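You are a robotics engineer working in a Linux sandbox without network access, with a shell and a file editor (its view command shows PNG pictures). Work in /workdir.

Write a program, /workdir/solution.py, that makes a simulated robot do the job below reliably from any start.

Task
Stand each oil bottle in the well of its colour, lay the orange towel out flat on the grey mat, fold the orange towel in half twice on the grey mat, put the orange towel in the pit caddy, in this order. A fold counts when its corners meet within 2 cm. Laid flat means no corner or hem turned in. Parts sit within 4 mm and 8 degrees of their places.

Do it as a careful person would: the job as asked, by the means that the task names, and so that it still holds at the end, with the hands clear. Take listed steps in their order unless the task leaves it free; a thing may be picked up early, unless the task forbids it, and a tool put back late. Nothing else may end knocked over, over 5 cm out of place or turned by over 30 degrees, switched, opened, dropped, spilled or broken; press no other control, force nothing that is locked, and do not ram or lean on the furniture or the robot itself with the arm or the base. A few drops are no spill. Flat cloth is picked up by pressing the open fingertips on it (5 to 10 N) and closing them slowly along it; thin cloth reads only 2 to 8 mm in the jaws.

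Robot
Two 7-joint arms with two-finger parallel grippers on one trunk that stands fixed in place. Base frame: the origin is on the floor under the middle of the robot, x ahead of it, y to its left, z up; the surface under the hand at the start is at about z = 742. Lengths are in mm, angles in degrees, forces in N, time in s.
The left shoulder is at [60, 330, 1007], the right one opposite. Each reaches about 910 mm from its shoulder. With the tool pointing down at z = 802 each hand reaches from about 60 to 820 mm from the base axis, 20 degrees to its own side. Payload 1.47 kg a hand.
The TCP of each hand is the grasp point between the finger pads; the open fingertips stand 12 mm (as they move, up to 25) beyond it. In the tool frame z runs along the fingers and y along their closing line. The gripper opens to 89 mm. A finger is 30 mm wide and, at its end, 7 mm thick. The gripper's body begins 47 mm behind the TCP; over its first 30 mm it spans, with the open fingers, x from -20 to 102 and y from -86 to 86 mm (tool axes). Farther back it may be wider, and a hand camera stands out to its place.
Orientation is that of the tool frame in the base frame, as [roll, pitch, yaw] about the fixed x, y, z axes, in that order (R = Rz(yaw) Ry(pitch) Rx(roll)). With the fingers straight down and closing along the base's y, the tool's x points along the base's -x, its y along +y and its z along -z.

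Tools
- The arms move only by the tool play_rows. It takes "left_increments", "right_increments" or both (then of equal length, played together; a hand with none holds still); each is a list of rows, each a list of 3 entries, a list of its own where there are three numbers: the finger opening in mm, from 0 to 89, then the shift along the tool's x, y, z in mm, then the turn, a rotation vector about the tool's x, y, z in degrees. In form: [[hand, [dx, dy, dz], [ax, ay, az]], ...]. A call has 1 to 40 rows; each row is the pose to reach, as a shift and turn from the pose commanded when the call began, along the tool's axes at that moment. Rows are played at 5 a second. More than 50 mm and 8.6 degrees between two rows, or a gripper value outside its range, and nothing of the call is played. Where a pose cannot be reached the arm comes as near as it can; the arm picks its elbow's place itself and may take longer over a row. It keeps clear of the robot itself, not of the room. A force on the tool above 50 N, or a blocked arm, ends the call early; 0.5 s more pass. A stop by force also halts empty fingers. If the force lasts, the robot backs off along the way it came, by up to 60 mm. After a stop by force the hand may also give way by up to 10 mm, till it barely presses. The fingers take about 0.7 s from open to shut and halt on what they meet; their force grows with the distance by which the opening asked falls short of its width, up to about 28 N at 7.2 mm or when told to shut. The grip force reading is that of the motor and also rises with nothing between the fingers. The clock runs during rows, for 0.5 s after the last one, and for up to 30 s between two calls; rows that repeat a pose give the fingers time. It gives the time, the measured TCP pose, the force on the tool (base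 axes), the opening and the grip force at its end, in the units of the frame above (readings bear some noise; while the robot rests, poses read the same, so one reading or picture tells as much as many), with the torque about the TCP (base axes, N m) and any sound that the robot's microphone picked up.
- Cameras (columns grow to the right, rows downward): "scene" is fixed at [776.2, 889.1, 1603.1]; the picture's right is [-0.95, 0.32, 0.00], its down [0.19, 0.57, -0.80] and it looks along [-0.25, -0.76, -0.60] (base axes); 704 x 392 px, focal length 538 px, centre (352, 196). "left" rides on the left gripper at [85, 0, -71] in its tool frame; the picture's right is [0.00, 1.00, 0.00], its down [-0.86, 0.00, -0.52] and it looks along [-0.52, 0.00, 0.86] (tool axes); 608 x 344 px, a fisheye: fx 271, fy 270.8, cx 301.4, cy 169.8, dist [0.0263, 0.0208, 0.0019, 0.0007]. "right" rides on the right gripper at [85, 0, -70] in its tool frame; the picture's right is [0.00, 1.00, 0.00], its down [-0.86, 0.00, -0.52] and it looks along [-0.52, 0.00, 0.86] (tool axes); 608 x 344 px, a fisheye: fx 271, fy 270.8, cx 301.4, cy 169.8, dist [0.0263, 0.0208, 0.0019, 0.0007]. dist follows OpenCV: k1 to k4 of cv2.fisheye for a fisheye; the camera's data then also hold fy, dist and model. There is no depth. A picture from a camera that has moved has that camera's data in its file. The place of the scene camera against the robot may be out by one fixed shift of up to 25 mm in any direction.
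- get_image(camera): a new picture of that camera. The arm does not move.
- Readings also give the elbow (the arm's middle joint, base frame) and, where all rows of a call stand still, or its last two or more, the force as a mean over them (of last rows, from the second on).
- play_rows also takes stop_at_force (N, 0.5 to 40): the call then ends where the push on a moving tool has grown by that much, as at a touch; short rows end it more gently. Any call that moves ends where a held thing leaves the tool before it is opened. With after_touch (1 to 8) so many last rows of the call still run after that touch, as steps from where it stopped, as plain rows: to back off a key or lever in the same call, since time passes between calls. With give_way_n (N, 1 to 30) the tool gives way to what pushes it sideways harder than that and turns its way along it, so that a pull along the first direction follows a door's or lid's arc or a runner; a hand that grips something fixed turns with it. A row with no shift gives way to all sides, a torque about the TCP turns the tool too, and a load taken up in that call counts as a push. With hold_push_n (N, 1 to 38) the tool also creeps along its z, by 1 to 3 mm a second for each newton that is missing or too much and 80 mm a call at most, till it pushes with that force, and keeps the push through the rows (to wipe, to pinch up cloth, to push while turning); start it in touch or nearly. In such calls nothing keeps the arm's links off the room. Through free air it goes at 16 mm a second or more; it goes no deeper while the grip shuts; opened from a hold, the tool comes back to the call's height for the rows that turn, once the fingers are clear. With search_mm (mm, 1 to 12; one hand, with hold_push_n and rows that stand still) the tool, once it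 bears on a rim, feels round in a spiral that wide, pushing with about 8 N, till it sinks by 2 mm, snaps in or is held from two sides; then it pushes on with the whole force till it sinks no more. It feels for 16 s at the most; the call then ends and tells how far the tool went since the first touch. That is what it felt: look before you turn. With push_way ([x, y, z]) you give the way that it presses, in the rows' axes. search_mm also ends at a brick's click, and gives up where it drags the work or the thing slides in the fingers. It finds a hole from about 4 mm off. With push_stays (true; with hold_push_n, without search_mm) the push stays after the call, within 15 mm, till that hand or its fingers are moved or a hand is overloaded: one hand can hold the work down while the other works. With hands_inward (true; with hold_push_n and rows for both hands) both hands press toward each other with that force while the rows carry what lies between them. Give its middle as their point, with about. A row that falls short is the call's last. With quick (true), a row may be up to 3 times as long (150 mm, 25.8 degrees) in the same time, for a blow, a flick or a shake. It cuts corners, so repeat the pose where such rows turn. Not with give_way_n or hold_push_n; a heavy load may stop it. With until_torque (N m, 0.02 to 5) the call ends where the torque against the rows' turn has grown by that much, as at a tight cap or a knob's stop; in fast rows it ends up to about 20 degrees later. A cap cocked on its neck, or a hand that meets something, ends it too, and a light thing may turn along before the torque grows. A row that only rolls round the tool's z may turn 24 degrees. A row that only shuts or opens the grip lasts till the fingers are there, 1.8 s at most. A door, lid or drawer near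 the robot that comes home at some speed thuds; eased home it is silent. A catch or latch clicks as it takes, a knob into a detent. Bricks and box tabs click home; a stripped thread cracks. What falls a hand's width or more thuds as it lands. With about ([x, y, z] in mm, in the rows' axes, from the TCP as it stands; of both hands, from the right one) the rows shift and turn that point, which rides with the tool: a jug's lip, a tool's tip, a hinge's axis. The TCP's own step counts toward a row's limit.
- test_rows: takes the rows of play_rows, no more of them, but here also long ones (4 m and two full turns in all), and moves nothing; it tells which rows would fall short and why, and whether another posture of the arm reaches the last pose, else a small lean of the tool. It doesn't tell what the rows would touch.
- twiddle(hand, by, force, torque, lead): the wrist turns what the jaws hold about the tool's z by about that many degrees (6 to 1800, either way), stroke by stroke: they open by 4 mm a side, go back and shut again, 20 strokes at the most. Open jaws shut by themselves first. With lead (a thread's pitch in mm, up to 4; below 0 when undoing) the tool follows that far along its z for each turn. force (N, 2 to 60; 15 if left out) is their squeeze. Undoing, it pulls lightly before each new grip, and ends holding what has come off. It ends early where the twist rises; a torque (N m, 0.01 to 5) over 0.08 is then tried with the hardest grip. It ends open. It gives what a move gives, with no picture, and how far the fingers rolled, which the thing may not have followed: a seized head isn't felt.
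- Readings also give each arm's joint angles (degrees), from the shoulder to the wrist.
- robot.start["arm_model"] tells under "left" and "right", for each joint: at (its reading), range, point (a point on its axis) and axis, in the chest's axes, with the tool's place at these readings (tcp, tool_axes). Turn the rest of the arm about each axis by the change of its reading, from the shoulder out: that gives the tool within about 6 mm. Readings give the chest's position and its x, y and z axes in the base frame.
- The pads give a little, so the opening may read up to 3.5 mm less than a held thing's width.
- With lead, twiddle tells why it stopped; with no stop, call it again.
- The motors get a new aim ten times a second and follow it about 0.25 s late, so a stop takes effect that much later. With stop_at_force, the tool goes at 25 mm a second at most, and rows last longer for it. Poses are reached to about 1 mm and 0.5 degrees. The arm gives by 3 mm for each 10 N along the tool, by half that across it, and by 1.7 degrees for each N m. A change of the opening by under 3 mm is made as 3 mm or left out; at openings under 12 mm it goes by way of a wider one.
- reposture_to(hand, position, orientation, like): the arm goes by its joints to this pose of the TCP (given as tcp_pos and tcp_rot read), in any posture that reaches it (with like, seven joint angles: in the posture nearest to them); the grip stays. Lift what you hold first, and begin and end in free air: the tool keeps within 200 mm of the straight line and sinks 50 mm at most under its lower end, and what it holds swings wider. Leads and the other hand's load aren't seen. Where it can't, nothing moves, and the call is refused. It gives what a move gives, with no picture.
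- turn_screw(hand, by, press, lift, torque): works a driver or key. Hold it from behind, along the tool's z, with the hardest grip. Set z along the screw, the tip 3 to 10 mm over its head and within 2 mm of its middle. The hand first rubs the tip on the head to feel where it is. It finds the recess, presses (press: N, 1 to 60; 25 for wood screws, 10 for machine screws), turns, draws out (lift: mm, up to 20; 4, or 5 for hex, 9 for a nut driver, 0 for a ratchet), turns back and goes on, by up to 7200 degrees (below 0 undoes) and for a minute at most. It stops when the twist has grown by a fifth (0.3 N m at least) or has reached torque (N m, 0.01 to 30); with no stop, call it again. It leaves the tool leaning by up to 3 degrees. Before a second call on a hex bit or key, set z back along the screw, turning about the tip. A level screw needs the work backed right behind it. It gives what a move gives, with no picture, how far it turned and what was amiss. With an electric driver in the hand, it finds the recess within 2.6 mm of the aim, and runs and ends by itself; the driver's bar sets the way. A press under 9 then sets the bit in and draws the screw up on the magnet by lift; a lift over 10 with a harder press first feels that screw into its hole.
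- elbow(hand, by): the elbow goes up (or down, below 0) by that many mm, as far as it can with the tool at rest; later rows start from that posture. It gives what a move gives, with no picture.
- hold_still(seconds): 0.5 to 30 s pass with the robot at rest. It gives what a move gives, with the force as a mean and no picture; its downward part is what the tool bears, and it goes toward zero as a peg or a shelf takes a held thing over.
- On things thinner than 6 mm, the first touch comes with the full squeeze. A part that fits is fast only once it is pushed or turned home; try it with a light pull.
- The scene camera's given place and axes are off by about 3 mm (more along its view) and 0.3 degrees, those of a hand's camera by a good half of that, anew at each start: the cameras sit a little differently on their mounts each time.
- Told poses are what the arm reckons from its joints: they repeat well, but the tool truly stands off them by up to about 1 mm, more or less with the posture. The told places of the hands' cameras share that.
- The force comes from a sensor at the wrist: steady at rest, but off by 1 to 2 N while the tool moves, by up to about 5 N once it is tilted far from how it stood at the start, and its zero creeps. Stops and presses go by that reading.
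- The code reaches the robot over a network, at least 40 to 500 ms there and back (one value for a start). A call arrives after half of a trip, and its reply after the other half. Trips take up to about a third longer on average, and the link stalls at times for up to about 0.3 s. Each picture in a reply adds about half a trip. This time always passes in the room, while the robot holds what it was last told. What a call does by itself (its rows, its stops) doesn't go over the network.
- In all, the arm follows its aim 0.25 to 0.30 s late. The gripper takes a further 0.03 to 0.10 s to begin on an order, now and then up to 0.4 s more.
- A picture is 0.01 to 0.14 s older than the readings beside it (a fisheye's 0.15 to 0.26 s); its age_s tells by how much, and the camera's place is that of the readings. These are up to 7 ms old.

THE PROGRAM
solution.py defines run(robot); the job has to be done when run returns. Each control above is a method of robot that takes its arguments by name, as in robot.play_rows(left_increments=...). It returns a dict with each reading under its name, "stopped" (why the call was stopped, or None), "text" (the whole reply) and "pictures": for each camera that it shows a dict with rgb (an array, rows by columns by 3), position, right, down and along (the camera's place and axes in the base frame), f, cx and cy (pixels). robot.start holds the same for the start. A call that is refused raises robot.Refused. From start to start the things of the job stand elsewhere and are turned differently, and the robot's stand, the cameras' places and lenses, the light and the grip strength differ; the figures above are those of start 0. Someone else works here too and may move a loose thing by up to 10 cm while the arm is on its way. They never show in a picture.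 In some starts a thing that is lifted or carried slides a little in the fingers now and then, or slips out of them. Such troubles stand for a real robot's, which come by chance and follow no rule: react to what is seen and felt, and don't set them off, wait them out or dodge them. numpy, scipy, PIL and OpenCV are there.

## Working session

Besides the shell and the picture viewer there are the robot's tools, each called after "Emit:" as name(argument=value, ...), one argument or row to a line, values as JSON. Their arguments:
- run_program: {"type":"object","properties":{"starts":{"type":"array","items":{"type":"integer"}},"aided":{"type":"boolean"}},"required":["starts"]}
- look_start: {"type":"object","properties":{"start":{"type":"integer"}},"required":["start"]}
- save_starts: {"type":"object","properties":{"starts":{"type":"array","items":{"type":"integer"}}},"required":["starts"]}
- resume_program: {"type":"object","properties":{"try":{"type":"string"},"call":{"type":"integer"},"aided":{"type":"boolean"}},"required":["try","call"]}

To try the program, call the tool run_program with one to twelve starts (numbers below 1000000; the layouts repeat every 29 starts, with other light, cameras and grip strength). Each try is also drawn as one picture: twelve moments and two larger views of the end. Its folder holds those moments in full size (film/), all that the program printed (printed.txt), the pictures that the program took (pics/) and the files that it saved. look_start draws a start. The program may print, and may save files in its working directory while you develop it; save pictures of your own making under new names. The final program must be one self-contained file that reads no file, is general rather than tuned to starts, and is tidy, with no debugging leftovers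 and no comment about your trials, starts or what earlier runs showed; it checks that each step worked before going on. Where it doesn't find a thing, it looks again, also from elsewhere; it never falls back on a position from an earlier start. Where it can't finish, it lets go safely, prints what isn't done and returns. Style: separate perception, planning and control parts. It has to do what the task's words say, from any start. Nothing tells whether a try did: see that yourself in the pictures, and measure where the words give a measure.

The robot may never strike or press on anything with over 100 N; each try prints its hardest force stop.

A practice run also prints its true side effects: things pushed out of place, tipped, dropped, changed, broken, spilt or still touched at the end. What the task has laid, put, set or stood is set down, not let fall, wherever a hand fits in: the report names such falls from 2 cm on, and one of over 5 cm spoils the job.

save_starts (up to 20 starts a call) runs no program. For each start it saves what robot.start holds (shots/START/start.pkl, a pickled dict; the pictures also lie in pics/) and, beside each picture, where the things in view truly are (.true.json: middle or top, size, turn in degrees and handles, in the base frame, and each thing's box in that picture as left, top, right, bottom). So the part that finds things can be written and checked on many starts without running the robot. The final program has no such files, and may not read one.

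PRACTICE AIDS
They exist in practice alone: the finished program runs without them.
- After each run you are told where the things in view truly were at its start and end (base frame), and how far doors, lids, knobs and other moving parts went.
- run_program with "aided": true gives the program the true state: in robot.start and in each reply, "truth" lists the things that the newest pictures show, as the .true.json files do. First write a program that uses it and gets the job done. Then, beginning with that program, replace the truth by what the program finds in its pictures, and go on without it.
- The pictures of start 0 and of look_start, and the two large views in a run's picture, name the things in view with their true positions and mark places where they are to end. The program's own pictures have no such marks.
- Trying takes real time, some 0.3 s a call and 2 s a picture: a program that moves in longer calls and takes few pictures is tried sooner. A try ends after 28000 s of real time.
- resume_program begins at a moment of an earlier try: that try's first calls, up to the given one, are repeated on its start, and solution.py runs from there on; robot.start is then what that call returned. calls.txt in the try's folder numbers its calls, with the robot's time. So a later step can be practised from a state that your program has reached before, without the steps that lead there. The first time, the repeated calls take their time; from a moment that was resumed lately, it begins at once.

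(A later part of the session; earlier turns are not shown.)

Emit:
run_program(
  starts=[130576,543800,808192,765275,728692,62857,245288,114942,473702,726039,430037,451673],
  aided=true,
)

```text
start 130576: the program ran to its end; ended at 920 s after 442 calls; force stops 0; side effects: none; picture: runs/080_start130576/film.png
truly, at the start (base frame, mm): pit caddy middle [645.0, 30.0, 761.0], turned 76.0 degrees; green capped oil middle [709.0, 72.0, 792.0], turned 76.0 degrees; yellow capped oil middle [682.0, -37.0, 793.0], turned 76.0 degrees; red capped oil middle [653.0, 57.0, 792.0], turned 76.0 degrees; blue capped oil middle [695.0, 18.0, 793.0], turned 76.0 degrees; purple capped oil middle [640.0, 2.0, 793.0], turned 76.0 degrees; orange towel middle [337.0, 67.0, 762.0], its own corners [[342.0, 25.0, 743.0], [422.0, 111.0, 755.0], [384.0, 154.0, 772.0], [397.0, -41.0, 744.0]], 26% lying open; grey mat top [515.0, -255.0, 741.0], turned 90.0 degrees; pit caddy top [625.0, 34.0, 745.0], turned -104.0 degrees; red tape gun middle [674.0, 302.0, 769.0], turned 10.0 degrees; brown spares carton right bottom flap middle [549.0, 465.0, 744.0], turned to -0.0 degrees (shut 90.0, open 0.0)
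truly, at the end (base frame, mm): pit caddy middle [643.0, 31.0, 761.0], turned 76.0 degrees; green capped oil middle [736.0, -65.0, 793.0], turned 85.0 degrees; yellow capped oil middle [746.0, -31.0, 793.0], turned 93.0 degrees; red capped oil middle [753.0, 3.0, 793.0], turned 89.0 degrees; blue capped oil middle [762.0, 39.0, 793.0], turned 91.0 degrees; purple capped oil middle [771.0, 73.0, 792.0], turned 92.0 degrees; orange towel middle [666.0, 54.0, 768.0], its own corners [[616.0, 27.0, 754.0], [650.0, 9.0, 786.0], [585.0, 16.0, 761.0], [593.0, -8.0, 748.0]], 20% lying open; grey mat top [515.0, -255.0, 741.0], turned 90.0 degrees; pit caddy top [623.0, 35.0, 745.0], turned -104.0 degrees; brown spares carton back bottom flap middle [545.0, 495.0, 751.0], turned to 0.0 degrees (shut 90.0, open 0.0); folded club t-shirt middle [395.0, -605.0, 771.0], turned -89.0 degrees; brown spares carton right wall middle [632.0, 465.0, 744.0], turned to 2.0 degrees (shut 90.0, open 0.0); brown spares carton back wall middle [632.0, 495.0, 751.0], turned to 178.0 degrees (shut 90.0, open 0.0); folded club t-shirt middle [405.0, -600.0, 750.0], turned -91.0 degrees; red tape gun middle [674.0, 302.0, 769.0], turned 10.0 degrees; brown spares carton back top flap middle [718.0, 495.0, 751.0], turned to 0.0 degrees (shut 90.0, open 0.0)
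truly, parts that move: brown spares carton right bottom flap turns from 90 (shut) to 0 (open) degrees: -0 at the start, -0 to -0 on the way, -0 at the end; brown spares carton back bottom flap turns from 90 (shut) to 0 (open) degrees: 0 at the start, 0 to 0 on the way, 0 at the end; brown spares carton right wall turns from 90 (shut) to 0 (open) degrees: 2 at the start, 2 to 2 on the way, 2 at the end; brown spares carton back wall turns from 90 (shut) to 0 (open) degrees: 178 at the start, 178 to 178 on the way, 178 at the end; brown spares carton back top flap turns from 90 (shut) to 0 (open) degrees: 0 at the start, 0 to 0 on the way, 0 at the end; brown spares carton left bottom flap turns from 90 (shut) to 0 (open) degrees: 0 at the start, 0 to 0 on the way, 0 at the end; brown spares carton front bottom flap turns from 90 (shut) to 0 (open) degrees: 0 at the start, 0 to 0 on the way, 0 at the end; brown spares carton right top flap turns from 90 (shut) to 0 (open) degrees: -0 at the start, -0 to -0 on the way, -0 at the end
F18 S19 F26 setback the towel slipped

start 543800: the program ran to its end; ended at 1081 s after 580 calls; force stops 0; side effects: none; picture: runs/080_start543800/film.png
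truly, at the start (base frame, mm): pit caddy middle [678.0, 102.0, 761.0], turned 78.0 degrees; green capped oil middle [740.0, 146.0, 792.0], turned 78.0 degrees; yellow capped oil middle [718.0, 37.0, 794.0], turned 78.0 degrees; red capped oil middle [686.0, 129.0, 792.0], turned 78.0 degrees; blue capped oil middle [729.0, 92.0, 793.0], turned 78.0 degrees; purple capped oil middle [674.0, 74.0, 793.0], turned 78.0 degrees; orange towel middle [418.0, 245.0, 761.0], its own corners [[423.0, 201.0, 743.0], [518.0, 280.0, 748.0], [478.0, 308.0, 784.0], [381.0, 90.0, 761.0]], 29% lying open; grey mat top [615.0, -155.0, 741.0], turned 90.0 degrees; pit caddy top [658.0, 106.0, 745.0], turned -102.0 degrees
truly, at the end (base frame, mm): pit caddy middle [672.0, 104.0, 761.0], turned 78.0 degrees; green capped oil middle [768.0, 11.0, 794.0], turned 92.0 degrees; yellow capped oil middle [775.0, 45.0, 793.0], turned 91.0 degrees; red capped oil middle [784.0, 79.0, 793.0], turned 86.0 degrees; blue capped oil middle [791.0, 114.0, 793.0], turned 89.0 degrees; purple capped oil middle [798.0, 149.0, 792.0], turned 90.0 degrees; orange towel middle [651.0, 119.0, 761.0], its own corners [[558.0, 58.0, 754.0], [556.0, 65.0, 749.0], [585.0, 63.0, 750.0], [574.0, 73.0, 772.0]], 25% lying open; grey mat top [615.0, -155.0, 741.0], turned 90.0 degrees; pit caddy top [653.0, 108.0, 745.0], turned -102.0 degrees; folded club t-shirt middle [496.0, -506.0, 771.0], turned -88.0 degrees; folded club t-shirt middle [506.0, -502.0, 750.0], turned -91.0 degrees; red tape gun middle [774.0, 402.0, 769.0], turned 10.0 degrees
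truly, parts that move: brown spares carton right bottom flap turns from 90 (shut) to 0 (open) degrees: -0 at the start, -0 to -0 on the way, -0 at the end; brown spares carton back bottom flap turns from 90 (shut) to 0 (open) degrees: 0 at the start, 0 to 0 on the way, 0 at the end; brown spares carton right wall turns from 90 (shut) to 0 (open) degrees: 2 at the start, 2 to 2 on the way, 2 at the end; brown spares carton back wall turns from 90 (shut) to 0 (open) degrees: 178 at the start, 178 to 178 on the way, 178 at the end
F19 S113 F24 S29

start 808192: the program ran to its end; ended at 1483 s after 937 calls; force stops 0; side effects: none; picture: runs/080_start808192/film.png
truly, at the start (base frame, mm): pit caddy middle [588.0, 262.0, 760.0], turned -90.0 degrees; green capped oil middle [536.0, 206.0, 791.0], turned -90.0 degrees; yellow capped oil middle [536.0, 318.0, 791.0], turned -90.0 degrees; red capped oil middle [586.0, 234.0, 791.0], turned -90.0 degrees; blue capped oil middle [536.0, 262.0, 791.0], turned -90.0 degrees; purple capped oil middle [586.0, 290.0, 791.0], turned -90.0 degrees; orange towel middle [257.0, 333.0, 761.0], its own corners [[263.0, 304.0, 743.0], [362.0, 354.0, 746.0], [317.0, 398.0, 755.0], [260.0, 205.0, 771.0]], 29% lying open; grey mat top [465.0, -105.0, 741.0], turned 90.0 degrees; pit caddy top [608.0, 262.0, 744.0], turned 90.0 degrees; red tape gun middle [624.0, 452.0, 769.0], turned 10.0 degrees; brown spares carton right bottom flap middle [499.0, 615.0, 744.0], turned to -0.0 degrees (shut 90.0, open 0.0); brown spares carton back bottom flap middle [495.0, 645.0, 751.0], turned to 0.0 degrees (shut 90.0, open 0.0); brown spares carton right wall middle [582.0, 615.0, 744.0], turned to 2.0 degrees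 (shut 90.0, open 0.0)
truly, at the end (base frame, mm): pit caddy middle [599.0, 263.0, 760.0], turned -91.0 degrees; green capped oil middle [486.0, 336.0, 791.0], turned -90.0 degrees; yellow capped oil middle [485.0, 301.0, 791.0], turned -91.0 degrees; red capped oil middle [485.0, 265.0, 791.0], turned -91.0 degrees; purple capped oil middle [484.0, 194.0, 791.0], turned -91.0 degrees; orange towel middle [620.0, 258.0, 759.0], its own corners [[703.0, 331.0, 753.0], [698.0, 327.0, 747.0], [677.0, 324.0, 750.0], [695.0, 317.0, 771.0]], 26% lying open; grey mat top [465.0, -105.0, 741.0], turned 90.0 degrees; red tape gun middle [624.0, 452.0, 769.0], turned 10.0 degrees; brown spares carton right wall middle [582.0, 615.0, 744.0], turned to 2.0 degrees (shut 90.0, open 0.0); folded club t-shirt middle [345.0, -455.0, 771.0], turned -89.0 degrees; brown spares carton back top flap middle [668.0, 645.0, 751.0], turned to 0.0 degrees (shut 90.0, open 0.0); brown spares carton back wall middle [582.0, 645.0, 751.0], turned to 178.0 degrees (shut 90.0, open 0.0); brown spares carton right bottom flap middle [499.0, 615.0, 744.0], turned to -0.0 degrees (shut 90.0, open 0.0); folded club t-shirt middle [355.0, -451.0, 750.0], turned -91.0 degrees; brown spares carton back bottom flap middle [495.0, 645.0, 751.0], turned to 0.0 degrees (shut 90.0, open 0.0); teal club t-shirt middle [636.0, -450.0, 766.0], its own corners (two of the hem, then the upper outer ends) [[644.0, -433.0, 741.0], [586.0, -467.0, 741.0], [549.0, -489.0, 745.0], [709.0, -384.0, 741.0]], the middle of its top edge [521.0, -451.0, 741.0], 24% lying open
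truly, parts that move: brown spares carton right bottom flap turns from 90 (shut) to 0 (open) degrees: -0 at the start, -0 to -0 on the way, -0 at the end; brown spares carton back bottom flap turns from 90 (shut) to 0 (open) degrees: 0 at the start, 0 to 0 on the way, 0 at the end; brown spares carton right wall turns from 90 (shut) to 0 (open) degrees: 2 at the start, 2 to 2 on the way, 2 at the end; brown spares carton back wall turns from 90 (shut) to 0 (open) degrees: 178 at the start, 178 to 178 on the way, 178 at the end; brown spares carton back top flap turns from 90 (shut) to 0 (open) degrees: 0 at the start, 0 to 0 on the way, 0 at the end; brown spares carton right top flap turns from 90 (shut) to 0 (open) degrees: -0 at the start, -0 to -0 on the way, -0 at the end
F17 S18 F18 S27

start 765275: the program ran to its end; ended at 1229 s after 712 calls; force stops 0; side effects: none; picture: runs/080_start765275/film.png
truly, at the start (base frame, mm): pit caddy middle [686.0, 209.0, 761.0], turned -179.0 degrees; green capped oil middle [630.0, 260.0, 792.0], turned -179.0 degrees; yellow capped oil middle [742.0, 261.0, 792.0], turned -179.0 degrees; red capped oil middle [658.0, 211.0, 792.0], turned -179.0 degrees; blue capped oil middle [686.0, 261.0, 792.0], turned -179.0 degrees; purple capped oil middle [714.0, 211.0, 792.0], turned -179.0 degrees; orange towel middle [322.0, 205.0, 761.0], its own corners [[341.0, 183.0, 743.0], [385.0, 288.0, 750.0], [255.0, 205.0, 766.0], [421.0, 112.0, 744.0]], 28% lying open; grey mat top [465.0, -105.0, 741.0], turned 90.0 degrees; pit caddy top [686.0, 189.0, 745.0], turned 1.0 degrees; red tape gun middle [624.0, 452.0, 769.0], turned 10.0 degrees; brown spares carton right bottom flap middle [500.0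, 615.0, 744.0], turned to -0.0 degrees (shut 90.0, open 0.0); brown spares carton back bottom flap middle [496.0, 645.0, 751.0], turned to 0.0 degrees (shut 90.0, open 0.0); brown spares carton right wall middle [582.0, 615.0, 744.0], turned to 2.0 degrees (shut 90.0, open 0.0); brown spares carton back wall middle [582.0, 645.0, 751.0], turned to 178.0 degrees (shut 90.0, open 0.0)
truly, at the end (base frame, mm): pit caddy middle [686.0, 202.0, 761.0], turned 179.0 degrees; green capped oil middle [758.0, 316.0, 792.0], turned 179.0 degrees; yellow capped oil middle [723.0, 316.0, 792.0], turned 179.0 degrees; red capped oil middle [687.0, 316.0, 792.0], turned 180.0 degrees; blue capped oil middle [651.0, 317.0, 792.0], turned 180.0 degrees; purple capped oil middle [616.0, 317.0, 792.0], turned 179.0 degrees; orange towel middle [682.0, 172.0, 762.0], its own corners [[757.0, 99.0, 773.0], [755.0, 97.0, 766.0], [752.0, 101.0, 757.0], [744.0, 101.0, 790.0]], 25% lying open; grey mat top [465.0, -105.0, 741.0], turned 90.0 degrees; pit caddy top [686.0, 182.0, 745.0], turned -1.0 degrees; folded club t-shirt middle [345.0, -455.0, 771.0], turned -89.0 degrees; folded club t-shirt middle [355.0, -451.0, 750.0], turned -91.0 degrees; red tape gun middle [624.0, 452.0, 769.0], turned 10.0 degrees; teal club t-shirt middle [636.0, -451.0, 766.0], its own corners (two of the hem, then the upper outer ends) [[644.0, -433.0, 741.0], [585.0, -467.0, 741.0], [549.0, -489.0, 745.0], [709.0, -385.0, 741.0]], the middle of its top edge [521.0, -451.0, 741.0], 24% lying open
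truly, parts that move: brown spares carton right bottom flap turns from 90 (shut) to 0 (open) degrees: -0 at the start, -0 to -0 on the way, -0 at the end; brown spares carton back bottom flap turns from 90 (shut) to 0 (open) degrees: 0 at the start, 0 to 0 on the way, 0 at the end; brown spares carton right wall turns from 90 (shut) to 0 (open) degrees: 2 at the start, 2 to 2 on the way, 2 at the end; brown spares carton back wall turns from 90 (shut) to 0 (open) degrees: 178 at the start, 178 to 178 on the way, 178 at the end; brown spares carton back top flap turns from 90 (shut) to 0 (open) degrees: 0 at the start, 0 to 0 on the way, 0 at the end; brown spares carton right top flap turns from 90 (shut) to 0 (open) degrees: -0 at the start, -0 to -0 on the way, -0 at the end
F20 S16 F22 S13

start 728692: the program ran to its end; ended at 1043 s after 606 calls; force stops 0; side effects: none; picture: runs/080_start728692/film.png
truly, at the start (base frame, mm): pit caddy middle [708.0, 249.0, 760.0], turned -87.0 degrees; green capped oil middle [658.0, 191.0, 791.0], turned -87.0 degrees; yellow capped oil middle [653.0, 303.0, 791.0], turned -87.0 degrees; red capped oil middle [707.0, 221.0, 791.0], turned -87.0 degrees; blue capped oil middle [656.0, 247.0, 791.0], turned -87.0 degrees; purple capped oil middle [704.0, 277.0, 791.0], turned -87.0 degrees; orange towel middle [366.0, 283.0, 760.0], its own corners [[375.0, 234.0, 743.0], [443.0, 348.0, 747.0], [383.0, 374.0, 758.0], [446.0, 166.0, 744.0]], 28% lying open; grey mat top [565.0, -105.0, 741.0], turned 90.0 degrees; pit caddy top [728.0, 250.0, 744.0], turned 93.0 degrees; brown spares carton right bottom flap middle [600.0, 615.0, 744.0], turned to -0.0 degrees (shut 90.0, open 0.0); red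 tape gun middle [724.0, 452.0, 769.0], turned 10.0 degrees; brown spares carton back bottom flap middle [596.0, 645.0, 751.0], turned to 0.0 degrees (shut 90.0, open 0.0); brown spares carton right wall middle [682.0, 615.0, 744.0], turned to 2.0 degrees (shut 90.0, open 0.0); brown spares carton back wall middle [682.0, 645.0, 751.0], turned to 178.0 degrees (shut 90.0, open 0.0)
truly, at the end (base frame, mm): pit caddy middle [712.0, 249.0, 760.0], turned -88.0 degrees; green capped oil middle [595.0, 316.0, 791.0], turned -88.0 degrees; blue capped oil middle [599.0, 210.0, 791.0], turned -88.0 degrees; purple capped oil middle [601.0, 175.0, 791.0], turned -88.0 degrees; orange towel middle [744.0, 251.0, 756.0], its own corners [[816.0, 334.0, 752.0], [815.0, 334.0, 763.0], [813.0, 317.0, 772.0], [818.0, 327.0, 747.0]], 26% lying open; grey mat top [565.0, -105.0, 741.0], turned 90.0 degrees; red tape gun middle [724.0, 452.0, 769.0], turned 10.0 degrees; brown spares carton right top flap middle [764.0, 615.0, 744.0], turned to -0.0 degrees (shut 90.0, open 0.0); brown spares carton right wall middle [682.0, 615.0, 744.0], turned to 2.0 degrees (shut 90.0, open 0.0); folded club t-shirt middle [445.0, -455.0, 771.0], turned -89.0 degrees; brown spares carton back top flap middle [768.0, 645.0, 751.0], turned to 0.0 degrees (shut 90.0, open 0.0); brown spares carton back wall middle [682.0, 645.0, 751.0], turned to 178.0 degrees (shut 90.0, open 0.0); folded club t-shirt middle [455.0, -451.0, 750.0], turned -91.0 degrees; brown spares carton back bottom flap middle [596.0, 645.0, 751.0], turned to 0.0 degrees (shut 90.0, open 0.0); carton leaflet middle [1009.0, 700.0, 873.0], turned -90.0 degrees; brown spares carton front top flap middle [768.0, 785.0, 742.0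], turned to 0.0 degrees (shut 90.0, open 0.0)
truly, parts that move: brown spares carton right bottom flap turns from 90 (shut) to 0 (open) degrees: -0 at the start, -0 to -0 on the way, -0 at the end; brown spares carton back bottom flap turns from 90 (shut) to 0 (open) degrees: 0 at the start, 0 to 0 on the way, 0 at the end; brown spares carton right wall turns from 90 (shut) to 0 (open) degrees: 2 at the start, 2 to 2 on the way, 2 at the end; brown spares carton back wall turns from 90 (shut) to 0 (open) degrees: 178 at the start, 178 to 178 on the way, 178 at the end; brown spares carton back top flap turns from 90 (shut) to 0 (open) degrees: 0 at the start, 0 to 0 on the way, 0 at the end; brown spares carton right top flap turns from 90 (shut) to 0 (open) degrees: -0 at the start, -0 to -0 on the way, -0 at the end; brown spares carton front top flap turns from 90 (shut) to 0 (open) degrees: 0 at the start, 0 to 0 on the way, 0 at the end
F22 S26 F21 S17

start 62857: the program ran to its end; ended at 946 s after 560 calls; force stops 0; side effects: none; picture: runs/080_start62857/film.png
truly, at the start (base frame, mm): pit caddy middle [647.0, 187.0, 761.0], turned 9.0 degrees; green capped oil middle [710.0, 145.0, 793.0], turned 9.0 degrees; yellow capped oil middle [600.0, 127.0, 793.0], turned 9.0 degrees; red capped oil middle [675.0, 190.0, 793.0], turned 9.0 degrees; blue capped oil middle [655.0, 136.0, 793.0], turned 9.0 degrees; purple capped oil middle [619.0, 181.0, 793.0], turned 9.0 degrees; orange towel middle [390.0, 329.0, 763.0], its own corners [[399.0, 314.0, 743.0], [466.0, 399.0, 754.0], [403.0, 430.0, 783.0], [462.0, 246.0, 743.0]], 26% lying open; grey mat top [565.0, -105.0, 741.0], turned 90.0 degrees; pit caddy top [644.0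, 207.0, 745.0], turned -171.0 degrees
truly, at the end (base frame, mm): pit caddy middle [644.0, 200.0, 761.0], turned 8.0 degrees; green capped oil middle [590.0, 76.0, 793.0], turned 8.0 degrees; yellow capped oil middle [626.0, 81.0, 793.0], turned 8.0 degrees; red capped oil middle [660.0, 86.0, 793.0], turned 8.0 degrees; blue capped oil middle [696.0, 91.0, 793.0], turned 8.0 degrees; purple capped oil middle [730.0, 96.0, 793.0], turned 32.0 degrees; orange towel middle [640.0, 228.0, 760.0], its own corners [[568.0, 285.0, 747.0], [572.0, 299.0, 766.0], [556.0, 297.0, 755.0], [556.0, 298.0, 748.0]], 25% lying open; grey mat top [565.0, -105.0, 741.0], turned 90.0 degrees; pit caddy top [642.0, 219.0, 745.0], turned -172.0 degrees; red tape gun middle [724.0, 452.0, 769.0], turned 10.0 degrees; folded club t-shirt middle [445.0, -455.0, 771.0], turned -89.0 degrees; folded club t-shirt middle [455.0, -451.0, 750.0], turned -91.0 degrees; brown spares carton right bottom flap middle [600.0, 615.0, 744.0], turned to -0.0 degrees (shut 90.0, open 0.0); brown spares carton back bottom flap middle [596.0, 645.0, 751.0], turned to 0.0 degrees (shut 90.0, open 0.0); brown spares carton right wall middle [682.0, 615.0, 744.0], turned to 2.0 degrees (shut 90.0, open 0.0); brown spares carton back wall middle [682.0, 645.0, 751.0], turned to 178.0 degrees (shut 90.0, open 0.0)
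truly, parts that move: brown spares carton right bottom flap turns from 90 (shut) to 0 (open) degrees: -0 at the start, -0 to -0 on the way, -0 at the end; brown spares carton back bottom flap turns from 90 (shut) to 0 (open) degrees: 0 at the start, 0 to 0 on the way, 0 at the end; brown spares carton right wall turns from 90 (shut) to 0 (open) degrees: 2 at the start, 2 to 2 on the way, 2 at the end; brown spares carton back wall turns from 90 (shut) to 0 (open) degrees: 178 at the start, 178 to 178 on the way, 178 at the end
F22 S26 F18 S18

start 245288: the program ran to its end; ended at 1134 s after 630 calls; force stops 0; side effects: none; picture: runs/080_start245288/film.png
truly, at the start (base frame, mm): pit caddy middle [679.0, 182.0, 761.0], turned -75.0 degrees; green capped oil middle [643.0, 115.0, 793.0], turned -75.0 degrees; yellow capped oil middle [614.0, 223.0, 792.0], turned -75.0 degrees; red capped oil middle [684.0, 155.0, 793.0], turned -75.0 degrees; blue capped oil middle [628.0, 169.0, 793.0], turned -75.0 degrees; purple capped oil middle [670.0, 209.0, 792.0], turned -75.0 degrees; orange towel middle [347.0, 299.0, 761.0], its own corners [[356.0, 289.0, 743.0], [430.0, 367.0, 752.0], [374.0, 385.0, 769.0], [402.0, 175.0, 743.0]], 27% lying open; grey mat top [515.0, -105.0, 741.0], turned 90.0 degrees; pit caddy top [698.0, 187.0, 745.0], turned 105.0 degrees
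truly, at the end (base frame, mm): pit caddy middle [685.0, 183.0, 761.0], turned -77.0 degrees; green capped oil middle [557.0, 225.0, 792.0], turned -77.0 degrees; blue capped oil middle [582.0, 123.0, 793.0], turned -68.0 degrees; purple capped oil middle [590.0, 88.0, 793.0], turned -76.0 degrees; orange towel middle [708.0, 195.0, 761.0], its own corners [[762.0, 275.0, 747.0], [772.0, 262.0, 766.0], [772.0, 281.0, 757.0], [775.0, 278.0, 748.0]], 25% lying open; grey mat top [515.0, -105.0, 741.0], turned 90.0 degrees; pit caddy top [704.0, 188.0, 745.0], turned 103.0 degrees; red tape gun middle [674.0, 452.0, 769.0], turned 10.0 degrees; folded club t-shirt middle [395.0, -455.0, 771.0], turned -89.0 degrees; folded club t-shirt middle [405.0, -451.0, 750.0], turned -91.0 degrees; brown spares carton right wall middle [632.0, 615.0, 744.0], turned to 2.0 degrees (shut 90.0, open 0.0); brown spares carton back top flap middle [718.0, 645.0, 751.0], turned to 0.0 degrees (shut 90.0, open 0.0); brown spares carton back wall middle [632.0, 645.0, 751.0], turned to 178.0 degrees (shut 90.0, open 0.0); brown spares carton back bottom flap middle [546.0, 645.0, 751.0], turned to 0.0 degrees (shut 90.0, open 0.0); teal club t-shirt middle [686.0, -451.0, 766.0], its own corners (two of the hem, then the upper outer ends) [[694.0, -433.0, 741.0], [635.0, -467.0, 741.0], [599.0, -489.0, 745.0], [759.0, -385.0, 741.0]], the middle of its top edge [571.0, -451.0, 741.0], 24% lying open
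truly, parts that move: brown spares carton right bottom flap turns from 90 (shut) to 0 (open) degrees: -0 at the start, -0 to -0 on the way, -0 at the end; brown spares carton back bottom flap turns from 90 (shut) to 0 (open) degrees: 0 at the start, 0 to 0 on the way, 0 at the end; brown spares carton right wall turns from 90 (shut) to 0 (open) degrees: 2 at the start, 2 to 2 on the way, 2 at the end; brown spares carton back wall turns from 90 (shut) to 0 (open) degrees: 178 at the start, 178 to 178 on the way, 178 at the end; brown spares carton right top flap turns from 90 (shut) to 0 (open) degrees: -0 at the start, -0 to -0 on the way, -0 at the end; brown spares carton back top flap turns from 90 (shut) to 0 (open) degrees: 0 at the start, 0 to 0 on the way, 0 at the end
F17 S36 F17 S19

start 114942: the program crashed; ended at 137 s after 93 calls; force stops 0; side effects: none; picture: runs/080_start114942/film.png
truly, at the start (base frame, mm): pit caddy middle [626.0, 98.0, 761.0], turned -85.0 degrees; green capped oil middle [579.0, 38.0, 794.0], turned -85.0 degrees; yellow capped oil middle [570.0, 150.0, 792.0], turned -85.0 degrees; red capped oil middle [626.0, 70.0, 793.0], turned -85.0 degrees; blue capped oil middle [574.0, 94.0, 793.0], turned -85.0 degrees; purple capped oil middle [622.0, 126.0, 792.0], turned -85.0 degrees; orange towel middle [377.0, 258.0, 760.0], its own corners [[387.0, 249.0, 743.0], [467.0, 315.0, 755.0], [409.0, 333.0, 758.0], [429.0, 130.0, 743.0]], 28% lying open; grey mat top [565.0, -155.0, 741.0], turned 90.0 degrees; pit caddy top [646.0, 99.0, 745.0], turned 95.0 degrees
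truly, at the end (base frame, mm): pit caddy middle [626.0, 98.0, 761.0], turned -85.0 degrees; green capped oil middle [506.0, 160.0, 792.0], turned -85.0 degrees; yellow capped oil middle [570.0, 150.0, 792.0], turned -85.0 degrees; red capped oil middle [512.0, 89.0, 793.0], turned -85.0 degrees; blue capped oil middle [516.0, 54.0, 793.0], turned -85.0 degrees; purple capped oil middle [518.0, 19.0, 794.0], turned -86.0 degrees; orange towel middle [377.0, 258.0, 760.0], its own corners [[387.0, 249.0, 743.0], [467.0, 315.0, 755.0], [409.0, 333.0, 758.0], [429.0, 130.0, 743.0]], 28% lying open; grey mat top [565.0, -155.0, 741.0], turned 90.0 degrees; pit caddy top [646.0, 99.0, 745.0], turned 95.0 degrees; folded club t-shirt middle [445.0, -505.0, 771.0], turned -89.0 degrees; folded club t-shirt middle [455.0, -501.0, 750.0], turned -91.0 degrees; red tape gun middle [724.0, 402.0, 769.0], turned 10.0 degrees
truly, parts that move: brown spares carton right bottom flap turns from 90 (shut) to 0 (open) degrees: -0 at the start, -0 to -0 on the way, -0 at the end; brown spares carton back bottom flap turns from 90 (shut) to 0 (open) degrees: 0 at the start, 0 to 0 on the way, 0 at the end; brown spares carton right wall turns from 90 (shut) to 0 (open) degrees: 2 at the start, 2 to 2 on the way, 2 at the end; brown spares carton back wall turns from 90 (shut) to 0 (open) degrees: 178 at the start, 178 to 178 on the way, 178 at the end
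Traceback (most recent call last):
  File "solution.py", line 1811, in run
    def run(robot): _run(_Robot(robot))
                    ~~~~^^^^^^^^^^^^^^^
  File "solution.py", line 1754, in run
    B=Bottles(A); B.stand_all()
                  ~~~~~~~~~~~^^
  File "solution.py", line 1472, in stand_all
    raise GiveUp("not every bottle could be stood in its well")
<run_path>.GiveUp: not every bottle could be stood in its well

start 473702: the program ran to its end; ended at 1354 s after 711 calls; force stops 0; side effects: none; picture: runs/080_start473702/film.png
truly, at the start (base frame, mm): pit caddy middle [735.0, 143.0, 761.0], turned -123.0 degrees; green capped oil middle [661.0, 124.0, 793.0], turned -123.0 degrees; yellow capped oil middle [721.0, 218.0, 792.0], turned -123.0 degrees; red capped oil middle [718.0, 121.0, 793.0], turned -123.0 degrees; blue capped oil middle [691.0, 171.0, 792.0], turned -123.0 degrees; purple capped oil middle [748.0, 168.0, 792.0], turned -123.0 degrees; orange towel middle [370.0, 293.0, 762.0], its own corners [[397.0, 243.0, 743.0], [440.0, 370.0, 750.0], [379.0, 371.0, 763.0], [443.0, 230.0, 752.0]], 26% lying open; grey mat top [565.0, -155.0, 741.0], turned 90.0 degrees; pit caddy top [752.0, 132.0, 745.0], turned 57.0 degrees; folded club t-shirt middle [445.0, -505.0, 771.0], turned -89.0 degrees; folded club t-shirt middle [455.0, -501.0, 750.0], turned -91.0 degrees
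truly, at the end (base frame, mm): pit caddy middle [735.0, 143.0, 761.0], turned -123.0 degrees; green capped oil middle [678.0, 264.0, 792.0], turned -123.0 degrees; yellow capped oil middle [658.0, 234.0, 792.0], turned -123.0 degrees; red capped oil middle [639.0, 204.0, 792.0], turned -116.0 degrees; blue capped oil middle [620.0, 175.0, 792.0], turned -123.0 degrees; purple capped oil middle [601.0, 144.0, 793.0], turned -46.0 degrees; orange towel middle [765.0, 118.0, 760.0], its own corners [[872.0, 136.0, 751.0], [874.0, 128.0, 749.0], [840.0, 121.0, 748.0], [864.0, 126.0, 769.0]], 26% lying open; grey mat top [565.0, -155.0, 741.0], turned 90.0 degrees; pit caddy top [752.0, 132.0, 745.0], turned 57.0 degrees; red tape gun middle [724.0, 402.0, 769.0], turned 10.0 degrees; folded club t-shirt middle [445.0, -505.0, 771.0], turned -89.0 degrees; folded club t-shirt middle [455.0, -501.0, 750.0], turned -91.0 degrees
truly, parts that move: brown spares carton right bottom flap turns from 90 (shut) to 0 (open) degrees: -0 at the start, -0 to -0 on the way, -0 at the end; brown spares carton back bottom flap turns from 90 (shut) to 0 (open) degrees: 0 at the start, 0 to 0 on the way, 0 at the end; brown spares carton right wall turns from 90 (shut) to 0 (open) degrees: 2 at the start, 2 to 2 on the way, 2 at the end; brown spares carton back wall turns from 90 (shut) to 0 (open) degrees: 178 at the start, 178 to 178 on the way, 178 at the end; brown spares carton back top flap turns from 90 (shut) to 0 (open) degrees: 0 at the start, 0 to 0 on the way, 0 at the end; brown spares carton right top flap turns from 90 (shut) to 0 (open) degrees: -0 at the start, -0 to -0 on the way, -0 at the end
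F19 S90 F18 S35

start 726039: the program ran to its end; ended at 1004 s after 496 calls; force stops 0; side effects: none; picture: runs/080_start726039/film.png
truly, at the start (base frame, mm): pit caddy middle [633.0, 50.0, 761.0], turned 178.0 degrees; green capped oil middle [579.0, 104.0, 792.0], turned 178.0 degrees; yellow capped oil middle [691.0, 101.0, 792.0], turned 178.0 degrees; red capped oil middle [605.0, 53.0, 792.0], turned 178.0 degrees; blue capped oil middle [635.0, 103.0, 792.0], turned 178.0 degrees; purple capped oil middle [661.0, 52.0, 792.0], turned 178.0 degrees; orange towel middle [283.0, 153.0, 761.0], its own corners [[295.0, 131.0, 743.0], [375.0, 202.0, 743.0], [217.0, 189.0, 793.0], [295.0, 7.0, 750.0]], 28% lying open; grey mat top [465.0, -255.0, 741.0], turned 90.0 degrees; pit caddy top [633.0, 30.0, 745.0], turned -2.0 degrees; red tape gun middle [624.0, 302.0, 769.0], turned 10.0 degrees; brown spares carton right bottom flap middle [500.0, 465.0, 744.0], turned to -0.0 degrees (shut 90.0, open 0.0); brown spares carton back bottom flap middle [496.0, 495.0, 751.0], turned to 0.0 degrees (shut 90.0, open 0.0)
truly, at the end (base frame, mm): pit caddy middle [632.0, 45.0, 761.0], turned 178.0 degrees; green capped oil middle [709.0, 157.0, 792.0], turned 178.0 degrees; yellow capped oil middle [672.0, 159.0, 792.0], turned 178.0 degrees; red capped oil middle [637.0, 160.0, 792.0], turned 178.0 degrees; blue capped oil middle [601.0, 161.0, 792.0], turned 178.0 degrees; purple capped oil middle [566.0, 163.0, 792.0], turned 177.0 degrees; orange towel middle [631.0, 24.0, 761.0], its own corners [[700.0, -70.0, 749.0], [698.0, -69.0, 755.0], [690.0, -63.0, 766.0], [650.0, 15.0, 752.0]], 27% lying open; grey mat top [465.0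, -255.0, 741.0], turned 90.0 degrees; pit caddy top [631.0, 25.0, 745.0], turned -2.0 degrees; folded club t-shirt middle [345.0, -605.0, 771.0], turned -89.0 degrees; folded club t-shirt middle [355.0, -601.0, 750.0], turned -91.0 degrees; red tape gun middle [624.0, 302.0, 769.0], turned 10.0 degrees; teal club t-shirt middle [636.0, -601.0, 766.0], its own corners (two of the hem, then the upper outer ends) [[644.0, -583.0, 741.0], [585.0, -617.0, 741.0], [549.0, -639.0, 745.0], [709.0, -535.0, 741.0]], the middle of its top edge [521.0, -601.0, 741.0], 24% lying open
truly, parts that move: brown spares carton right bottom flap turns from 90 (shut) to 0 (open) degrees: -0 at the start, -0 to -0 on the way, -0 at the end; brown spares carton back bottom flap turns from 90 (shut) to 0 (open) degrees: 0 at the start, 0 to 0 on the way, 0 at the end; brown spares carton right wall turns from 90 (shut) to 0 (open) degrees: 2 at the start, 2 to 2 on the way, 2 at the end; brown spares carton back wall turns from 90 (shut) to 0 (open) degrees: 178 at the start, 178 to 178 on the way, 178 at the end; brown spares carton back top flap turns from 90 (shut) to 0 (open) degrees: 0 at the start, 0 to 0 on the way, 0 at the end; brown spares carton right top flap turns from 90 (shut) to 0 (open) degrees: -0 at the start, -0 to -0 on the way, -0 at the end; brown spares carton front bottom flap turns from 90 (shut) to 0 (open) degrees: 0 at the start, 0 to 0 on the way, 0 at the end
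F20 S16 F20 S99

start 430037: the program ran to its end; ended at 1231 s after 620 calls; force stops 0; side effects: none; picture: runs/080_start430037/film.png
truly, at the start (base frame, mm): pit caddy middle [705.0, 103.0, 760.0], turned -86.0 degrees; green capped oil middle [657.0, 44.0, 791.0], turned -86.0 degrees; yellow capped oil middle [650.0, 155.0, 791.0], turned -86.0 degrees; red capped oil middle [705.0, 75.0, 791.0], turned -86.0 degrees; blue capped oil middle [654.0, 99.0, 791.0], turned -86.0 degrees; purple capped oil middle [702.0, 131.0, 791.0], turned -86.0 degrees; orange towel middle [399.0, 68.0, 762.0], its own corners [[409.0, 59.0, 743.0], [487.0, 128.0, 750.0], [439.0, 156.0, 771.0], [443.0, -71.0, 745.0]], 27% lying open; grey mat top [565.0, -255.0, 741.0], turned 90.0 degrees; pit caddy top [725.0, 104.0, 744.0], turned 94.0 degrees
truly, at the end (base frame, mm): pit caddy middle [708.0, 103.0, 760.0], turned -86.0 degrees; green capped oil middle [589.0, 167.0, 791.0], turned -86.0 degrees; yellow capped oil middle [591.0, 131.0, 791.0], turned -87.0 degrees; red capped oil middle [593.0, 96.0, 791.0], turned -86.0 degrees; blue capped oil middle [596.0, 60.0, 791.0], turned -79.0 degrees; purple capped oil middle [598.0, 25.0, 791.0], turned -87.0 degrees; orange towel middle [471.0, -142.0, 754.0], its own corners [[554.0, -85.0, 744.0], [565.0, -96.0, 764.0], [570.0, -79.0, 758.0], [559.0, -78.0, 751.0]], 27% lying open; grey mat top [565.0, -255.0, 741.0], turned 90.0 degrees; pit caddy top [728.0, 104.0, 744.0], turned 94.0 degrees; folded club t-shirt middle [445.0, -605.0, 771.0], turned -89.0 degrees; brown spares carton back bottom flap middle [595.0, 495.0, 751.0], turned to 0.0 degrees (shut 90.0, open 0.0); brown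 spares carton right bottom flap middle [599.0, 465.0, 744.0], turned to -0.0 degrees (shut 90.0, open 0.0); folded club t-shirt middle [455.0, -600.0, 750.0], turned -91.0 degrees; brown spares carton right wall middle [682.0, 465.0, 744.0], turned to 2.0 degrees (shut 90.0, open 0.0); brown spares carton back wall middle [682.0, 495.0, 751.0], turned to 178.0 degrees (shut 90.0, open 0.0); red tape gun middle [724.0, 302.0, 769.0], turned 10.0 degrees
truly, parts that move: brown spares carton back bottom flap turns from 90 (shut) to 0 (open) degrees: 0 at the start, 0 to 0 on the way, 0 at the end; brown spares carton right bottom flap turns from 90 (shut) to 0 (open) degrees: -0 at the start, -0 to -0 on the way, -0 at the end; brown spares carton right wall turns from 90 (shut) to 0 (open) degrees: 2 at the start, 2 to 2 on the way, 2 at the end; brown spares carton back wall turns from 90 (shut) to 0 (open) degrees: 178 at the start, 178 to 178 on the way, 178 at the end; brown spares carton back top flap turns from 90 (shut) to 0 (open) degrees: 0 at the start, 0 to 0 on the way, 0 at the end; brown spares carton front bottom flap turns from 90 (shut) to 0 (open) degrees: 0 at the start, 0 to 0 on the way, 0 at the end; brown spares carton right top flap turns from 90 (shut) to 0 (open) degrees: -0 at the start, -0 to -0 on the way, -0 at the end
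F21 S112 F15 setback the towel slipped

start 451673: the program ran to its end; ended at 1072 s after 478 calls; force stops 0; side effects: none; picture: runs/080_start451673/film.png
truly, at the start (base frame, mm): pit caddy middle [672.0, 86.0, 760.0], turned -92.0 degrees; green capped oil middle [618.0, 31.0, 791.0], turned -92.0 degrees; yellow capped oil middle [621.0, 143.0, 791.0], turned -92.0 degrees; red capped oil middle [669.0, 58.0, 791.0], turned -92.0 degrees; blue capped oil middle [620.0, 87.0, 791.0], turned -92.0 degrees; purple capped oil middle [670.0, 114.0, 791.0], turned -92.0 degrees; orange towel middle [297.0, 151.0, 760.0], its own corners [[326.0, 100.0, 743.0], [367.0, 228.0, 747.0], [297.0, 242.0, 751.0], [388.0, 66.0, 743.0]], 29% lying open; grey mat top [465.0, -255.0, 741.0], turned 90.0 degrees; pit caddy top [692.0, 85.0, 744.0], turned 88.0 degrees; red tape gun middle [624.0, 302.0, 769.0], turned 10.0 degrees; brown spares carton right bottom flap middle [499.0, 465.0, 744.0], turned to -0.0 degrees (shut 90.0, open 0.0); brown spares carton back bottom flap middle [495.0, 495.0, 751.0], turned to 0.0 degrees (shut 90.0, open 0.0); brown spares carton right wall middle [582.0, 465.0, 744.0], turned to 2.0 degrees (shut 90.0, open 0.0)
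truly, at the end (base frame, mm): pit caddy middle [680.0, 85.0, 760.0], turned -92.0 degrees; green capped oil middle [569.0, 161.0, 791.0], turned -92.0 degrees; yellow capped oil middle [567.0, 126.0, 791.0], turned -92.0 degrees; red capped oil middle [566.0, 90.0, 791.0], turned -92.0 degrees; blue capped oil middle [564.0, 55.0, 791.0], turned -92.0 degrees; purple capped oil middle [563.0, 20.0, 791.0], turned -92.0 degrees; orange towel middle [708.0, 72.0, 756.0], its own corners [[791.0, 141.0, 748.0], [788.0, 156.0, 757.0], [775.0, 135.0, 767.0], [783.0, 135.0, 747.0]], 27% lying open; grey mat top [465.0, -255.0, 741.0], turned 90.0 degrees; red tape gun middle [624.0, 302.0, 769.0], turned 10.0 degrees; brown spares carton right top flap middle [664.0, 465.0, 744.0], turned to -0.0 degrees (shut 90.0, open 0.0); brown spares carton back top flap middle [668.0, 495.0, 751.0], turned to 0.0 degrees (shut 90.0, open 0.0); folded club t-shirt middle [345.0, -605.0, 771.0], turned -89.0 degrees; folded club t-shirt middle [355.0, -601.0, 750.0], turned -91.0 degrees; brown spares carton back wall middle [582.0, 495.0, 751.0], turned to 178.0 degrees (shut 90.0, open 0.0); carton leaflet middle [908.0, 550.0, 873.0], turned -90.0 degrees; teal club t-shirt middle [636.0, -600.0, 766.0], its own corners (two of the hem, then the upper outer ends) [[644.0, -583.0, 741.0], [586.0, -617.0, 741.0], [549.0, -639.0, 745.0], [709.0, -534.0, 741.0]], the middle of its top edge [521.0, -601.0, 741.0], 24% lying open
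truly, parts that move: brown spares carton right bottom flap turns from 90 (shut) to 0 (open) degrees: -0 at the start, -0 to -0 on the way, -0 at the end; brown spares carton back bottom flap turns from 90 (shut) to 0 (open) degrees: 0 at the start, 0 to 0 on the way, 0 at the end; brown spares carton right wall turns from 90 (shut) to 0 (open) degrees: 2 at the start, 2 to 2 on the way, 2 at the end; brown spares carton back wall turns from 90 (shut) to 0 (open) degrees: 178 at the start, 178 to 178 on the way, 178 at the end; brown spares carton back top flap turns from 90 (shut) to 0 (open) degrees: 0 at the start, 0 to 0 on the way, 0 at the end; brown spares carton front bottom flap turns from 90 (shut) to 0 (open) degrees: 0 at the start, 0 to 0 on the way, 0 at the end; brown spares carton right top flap turns from 90 (shut) to 0 (open) degrees: -0 at the start, -0 to -0 on the way, -0 at the end
F17 S18 F23 S25
```

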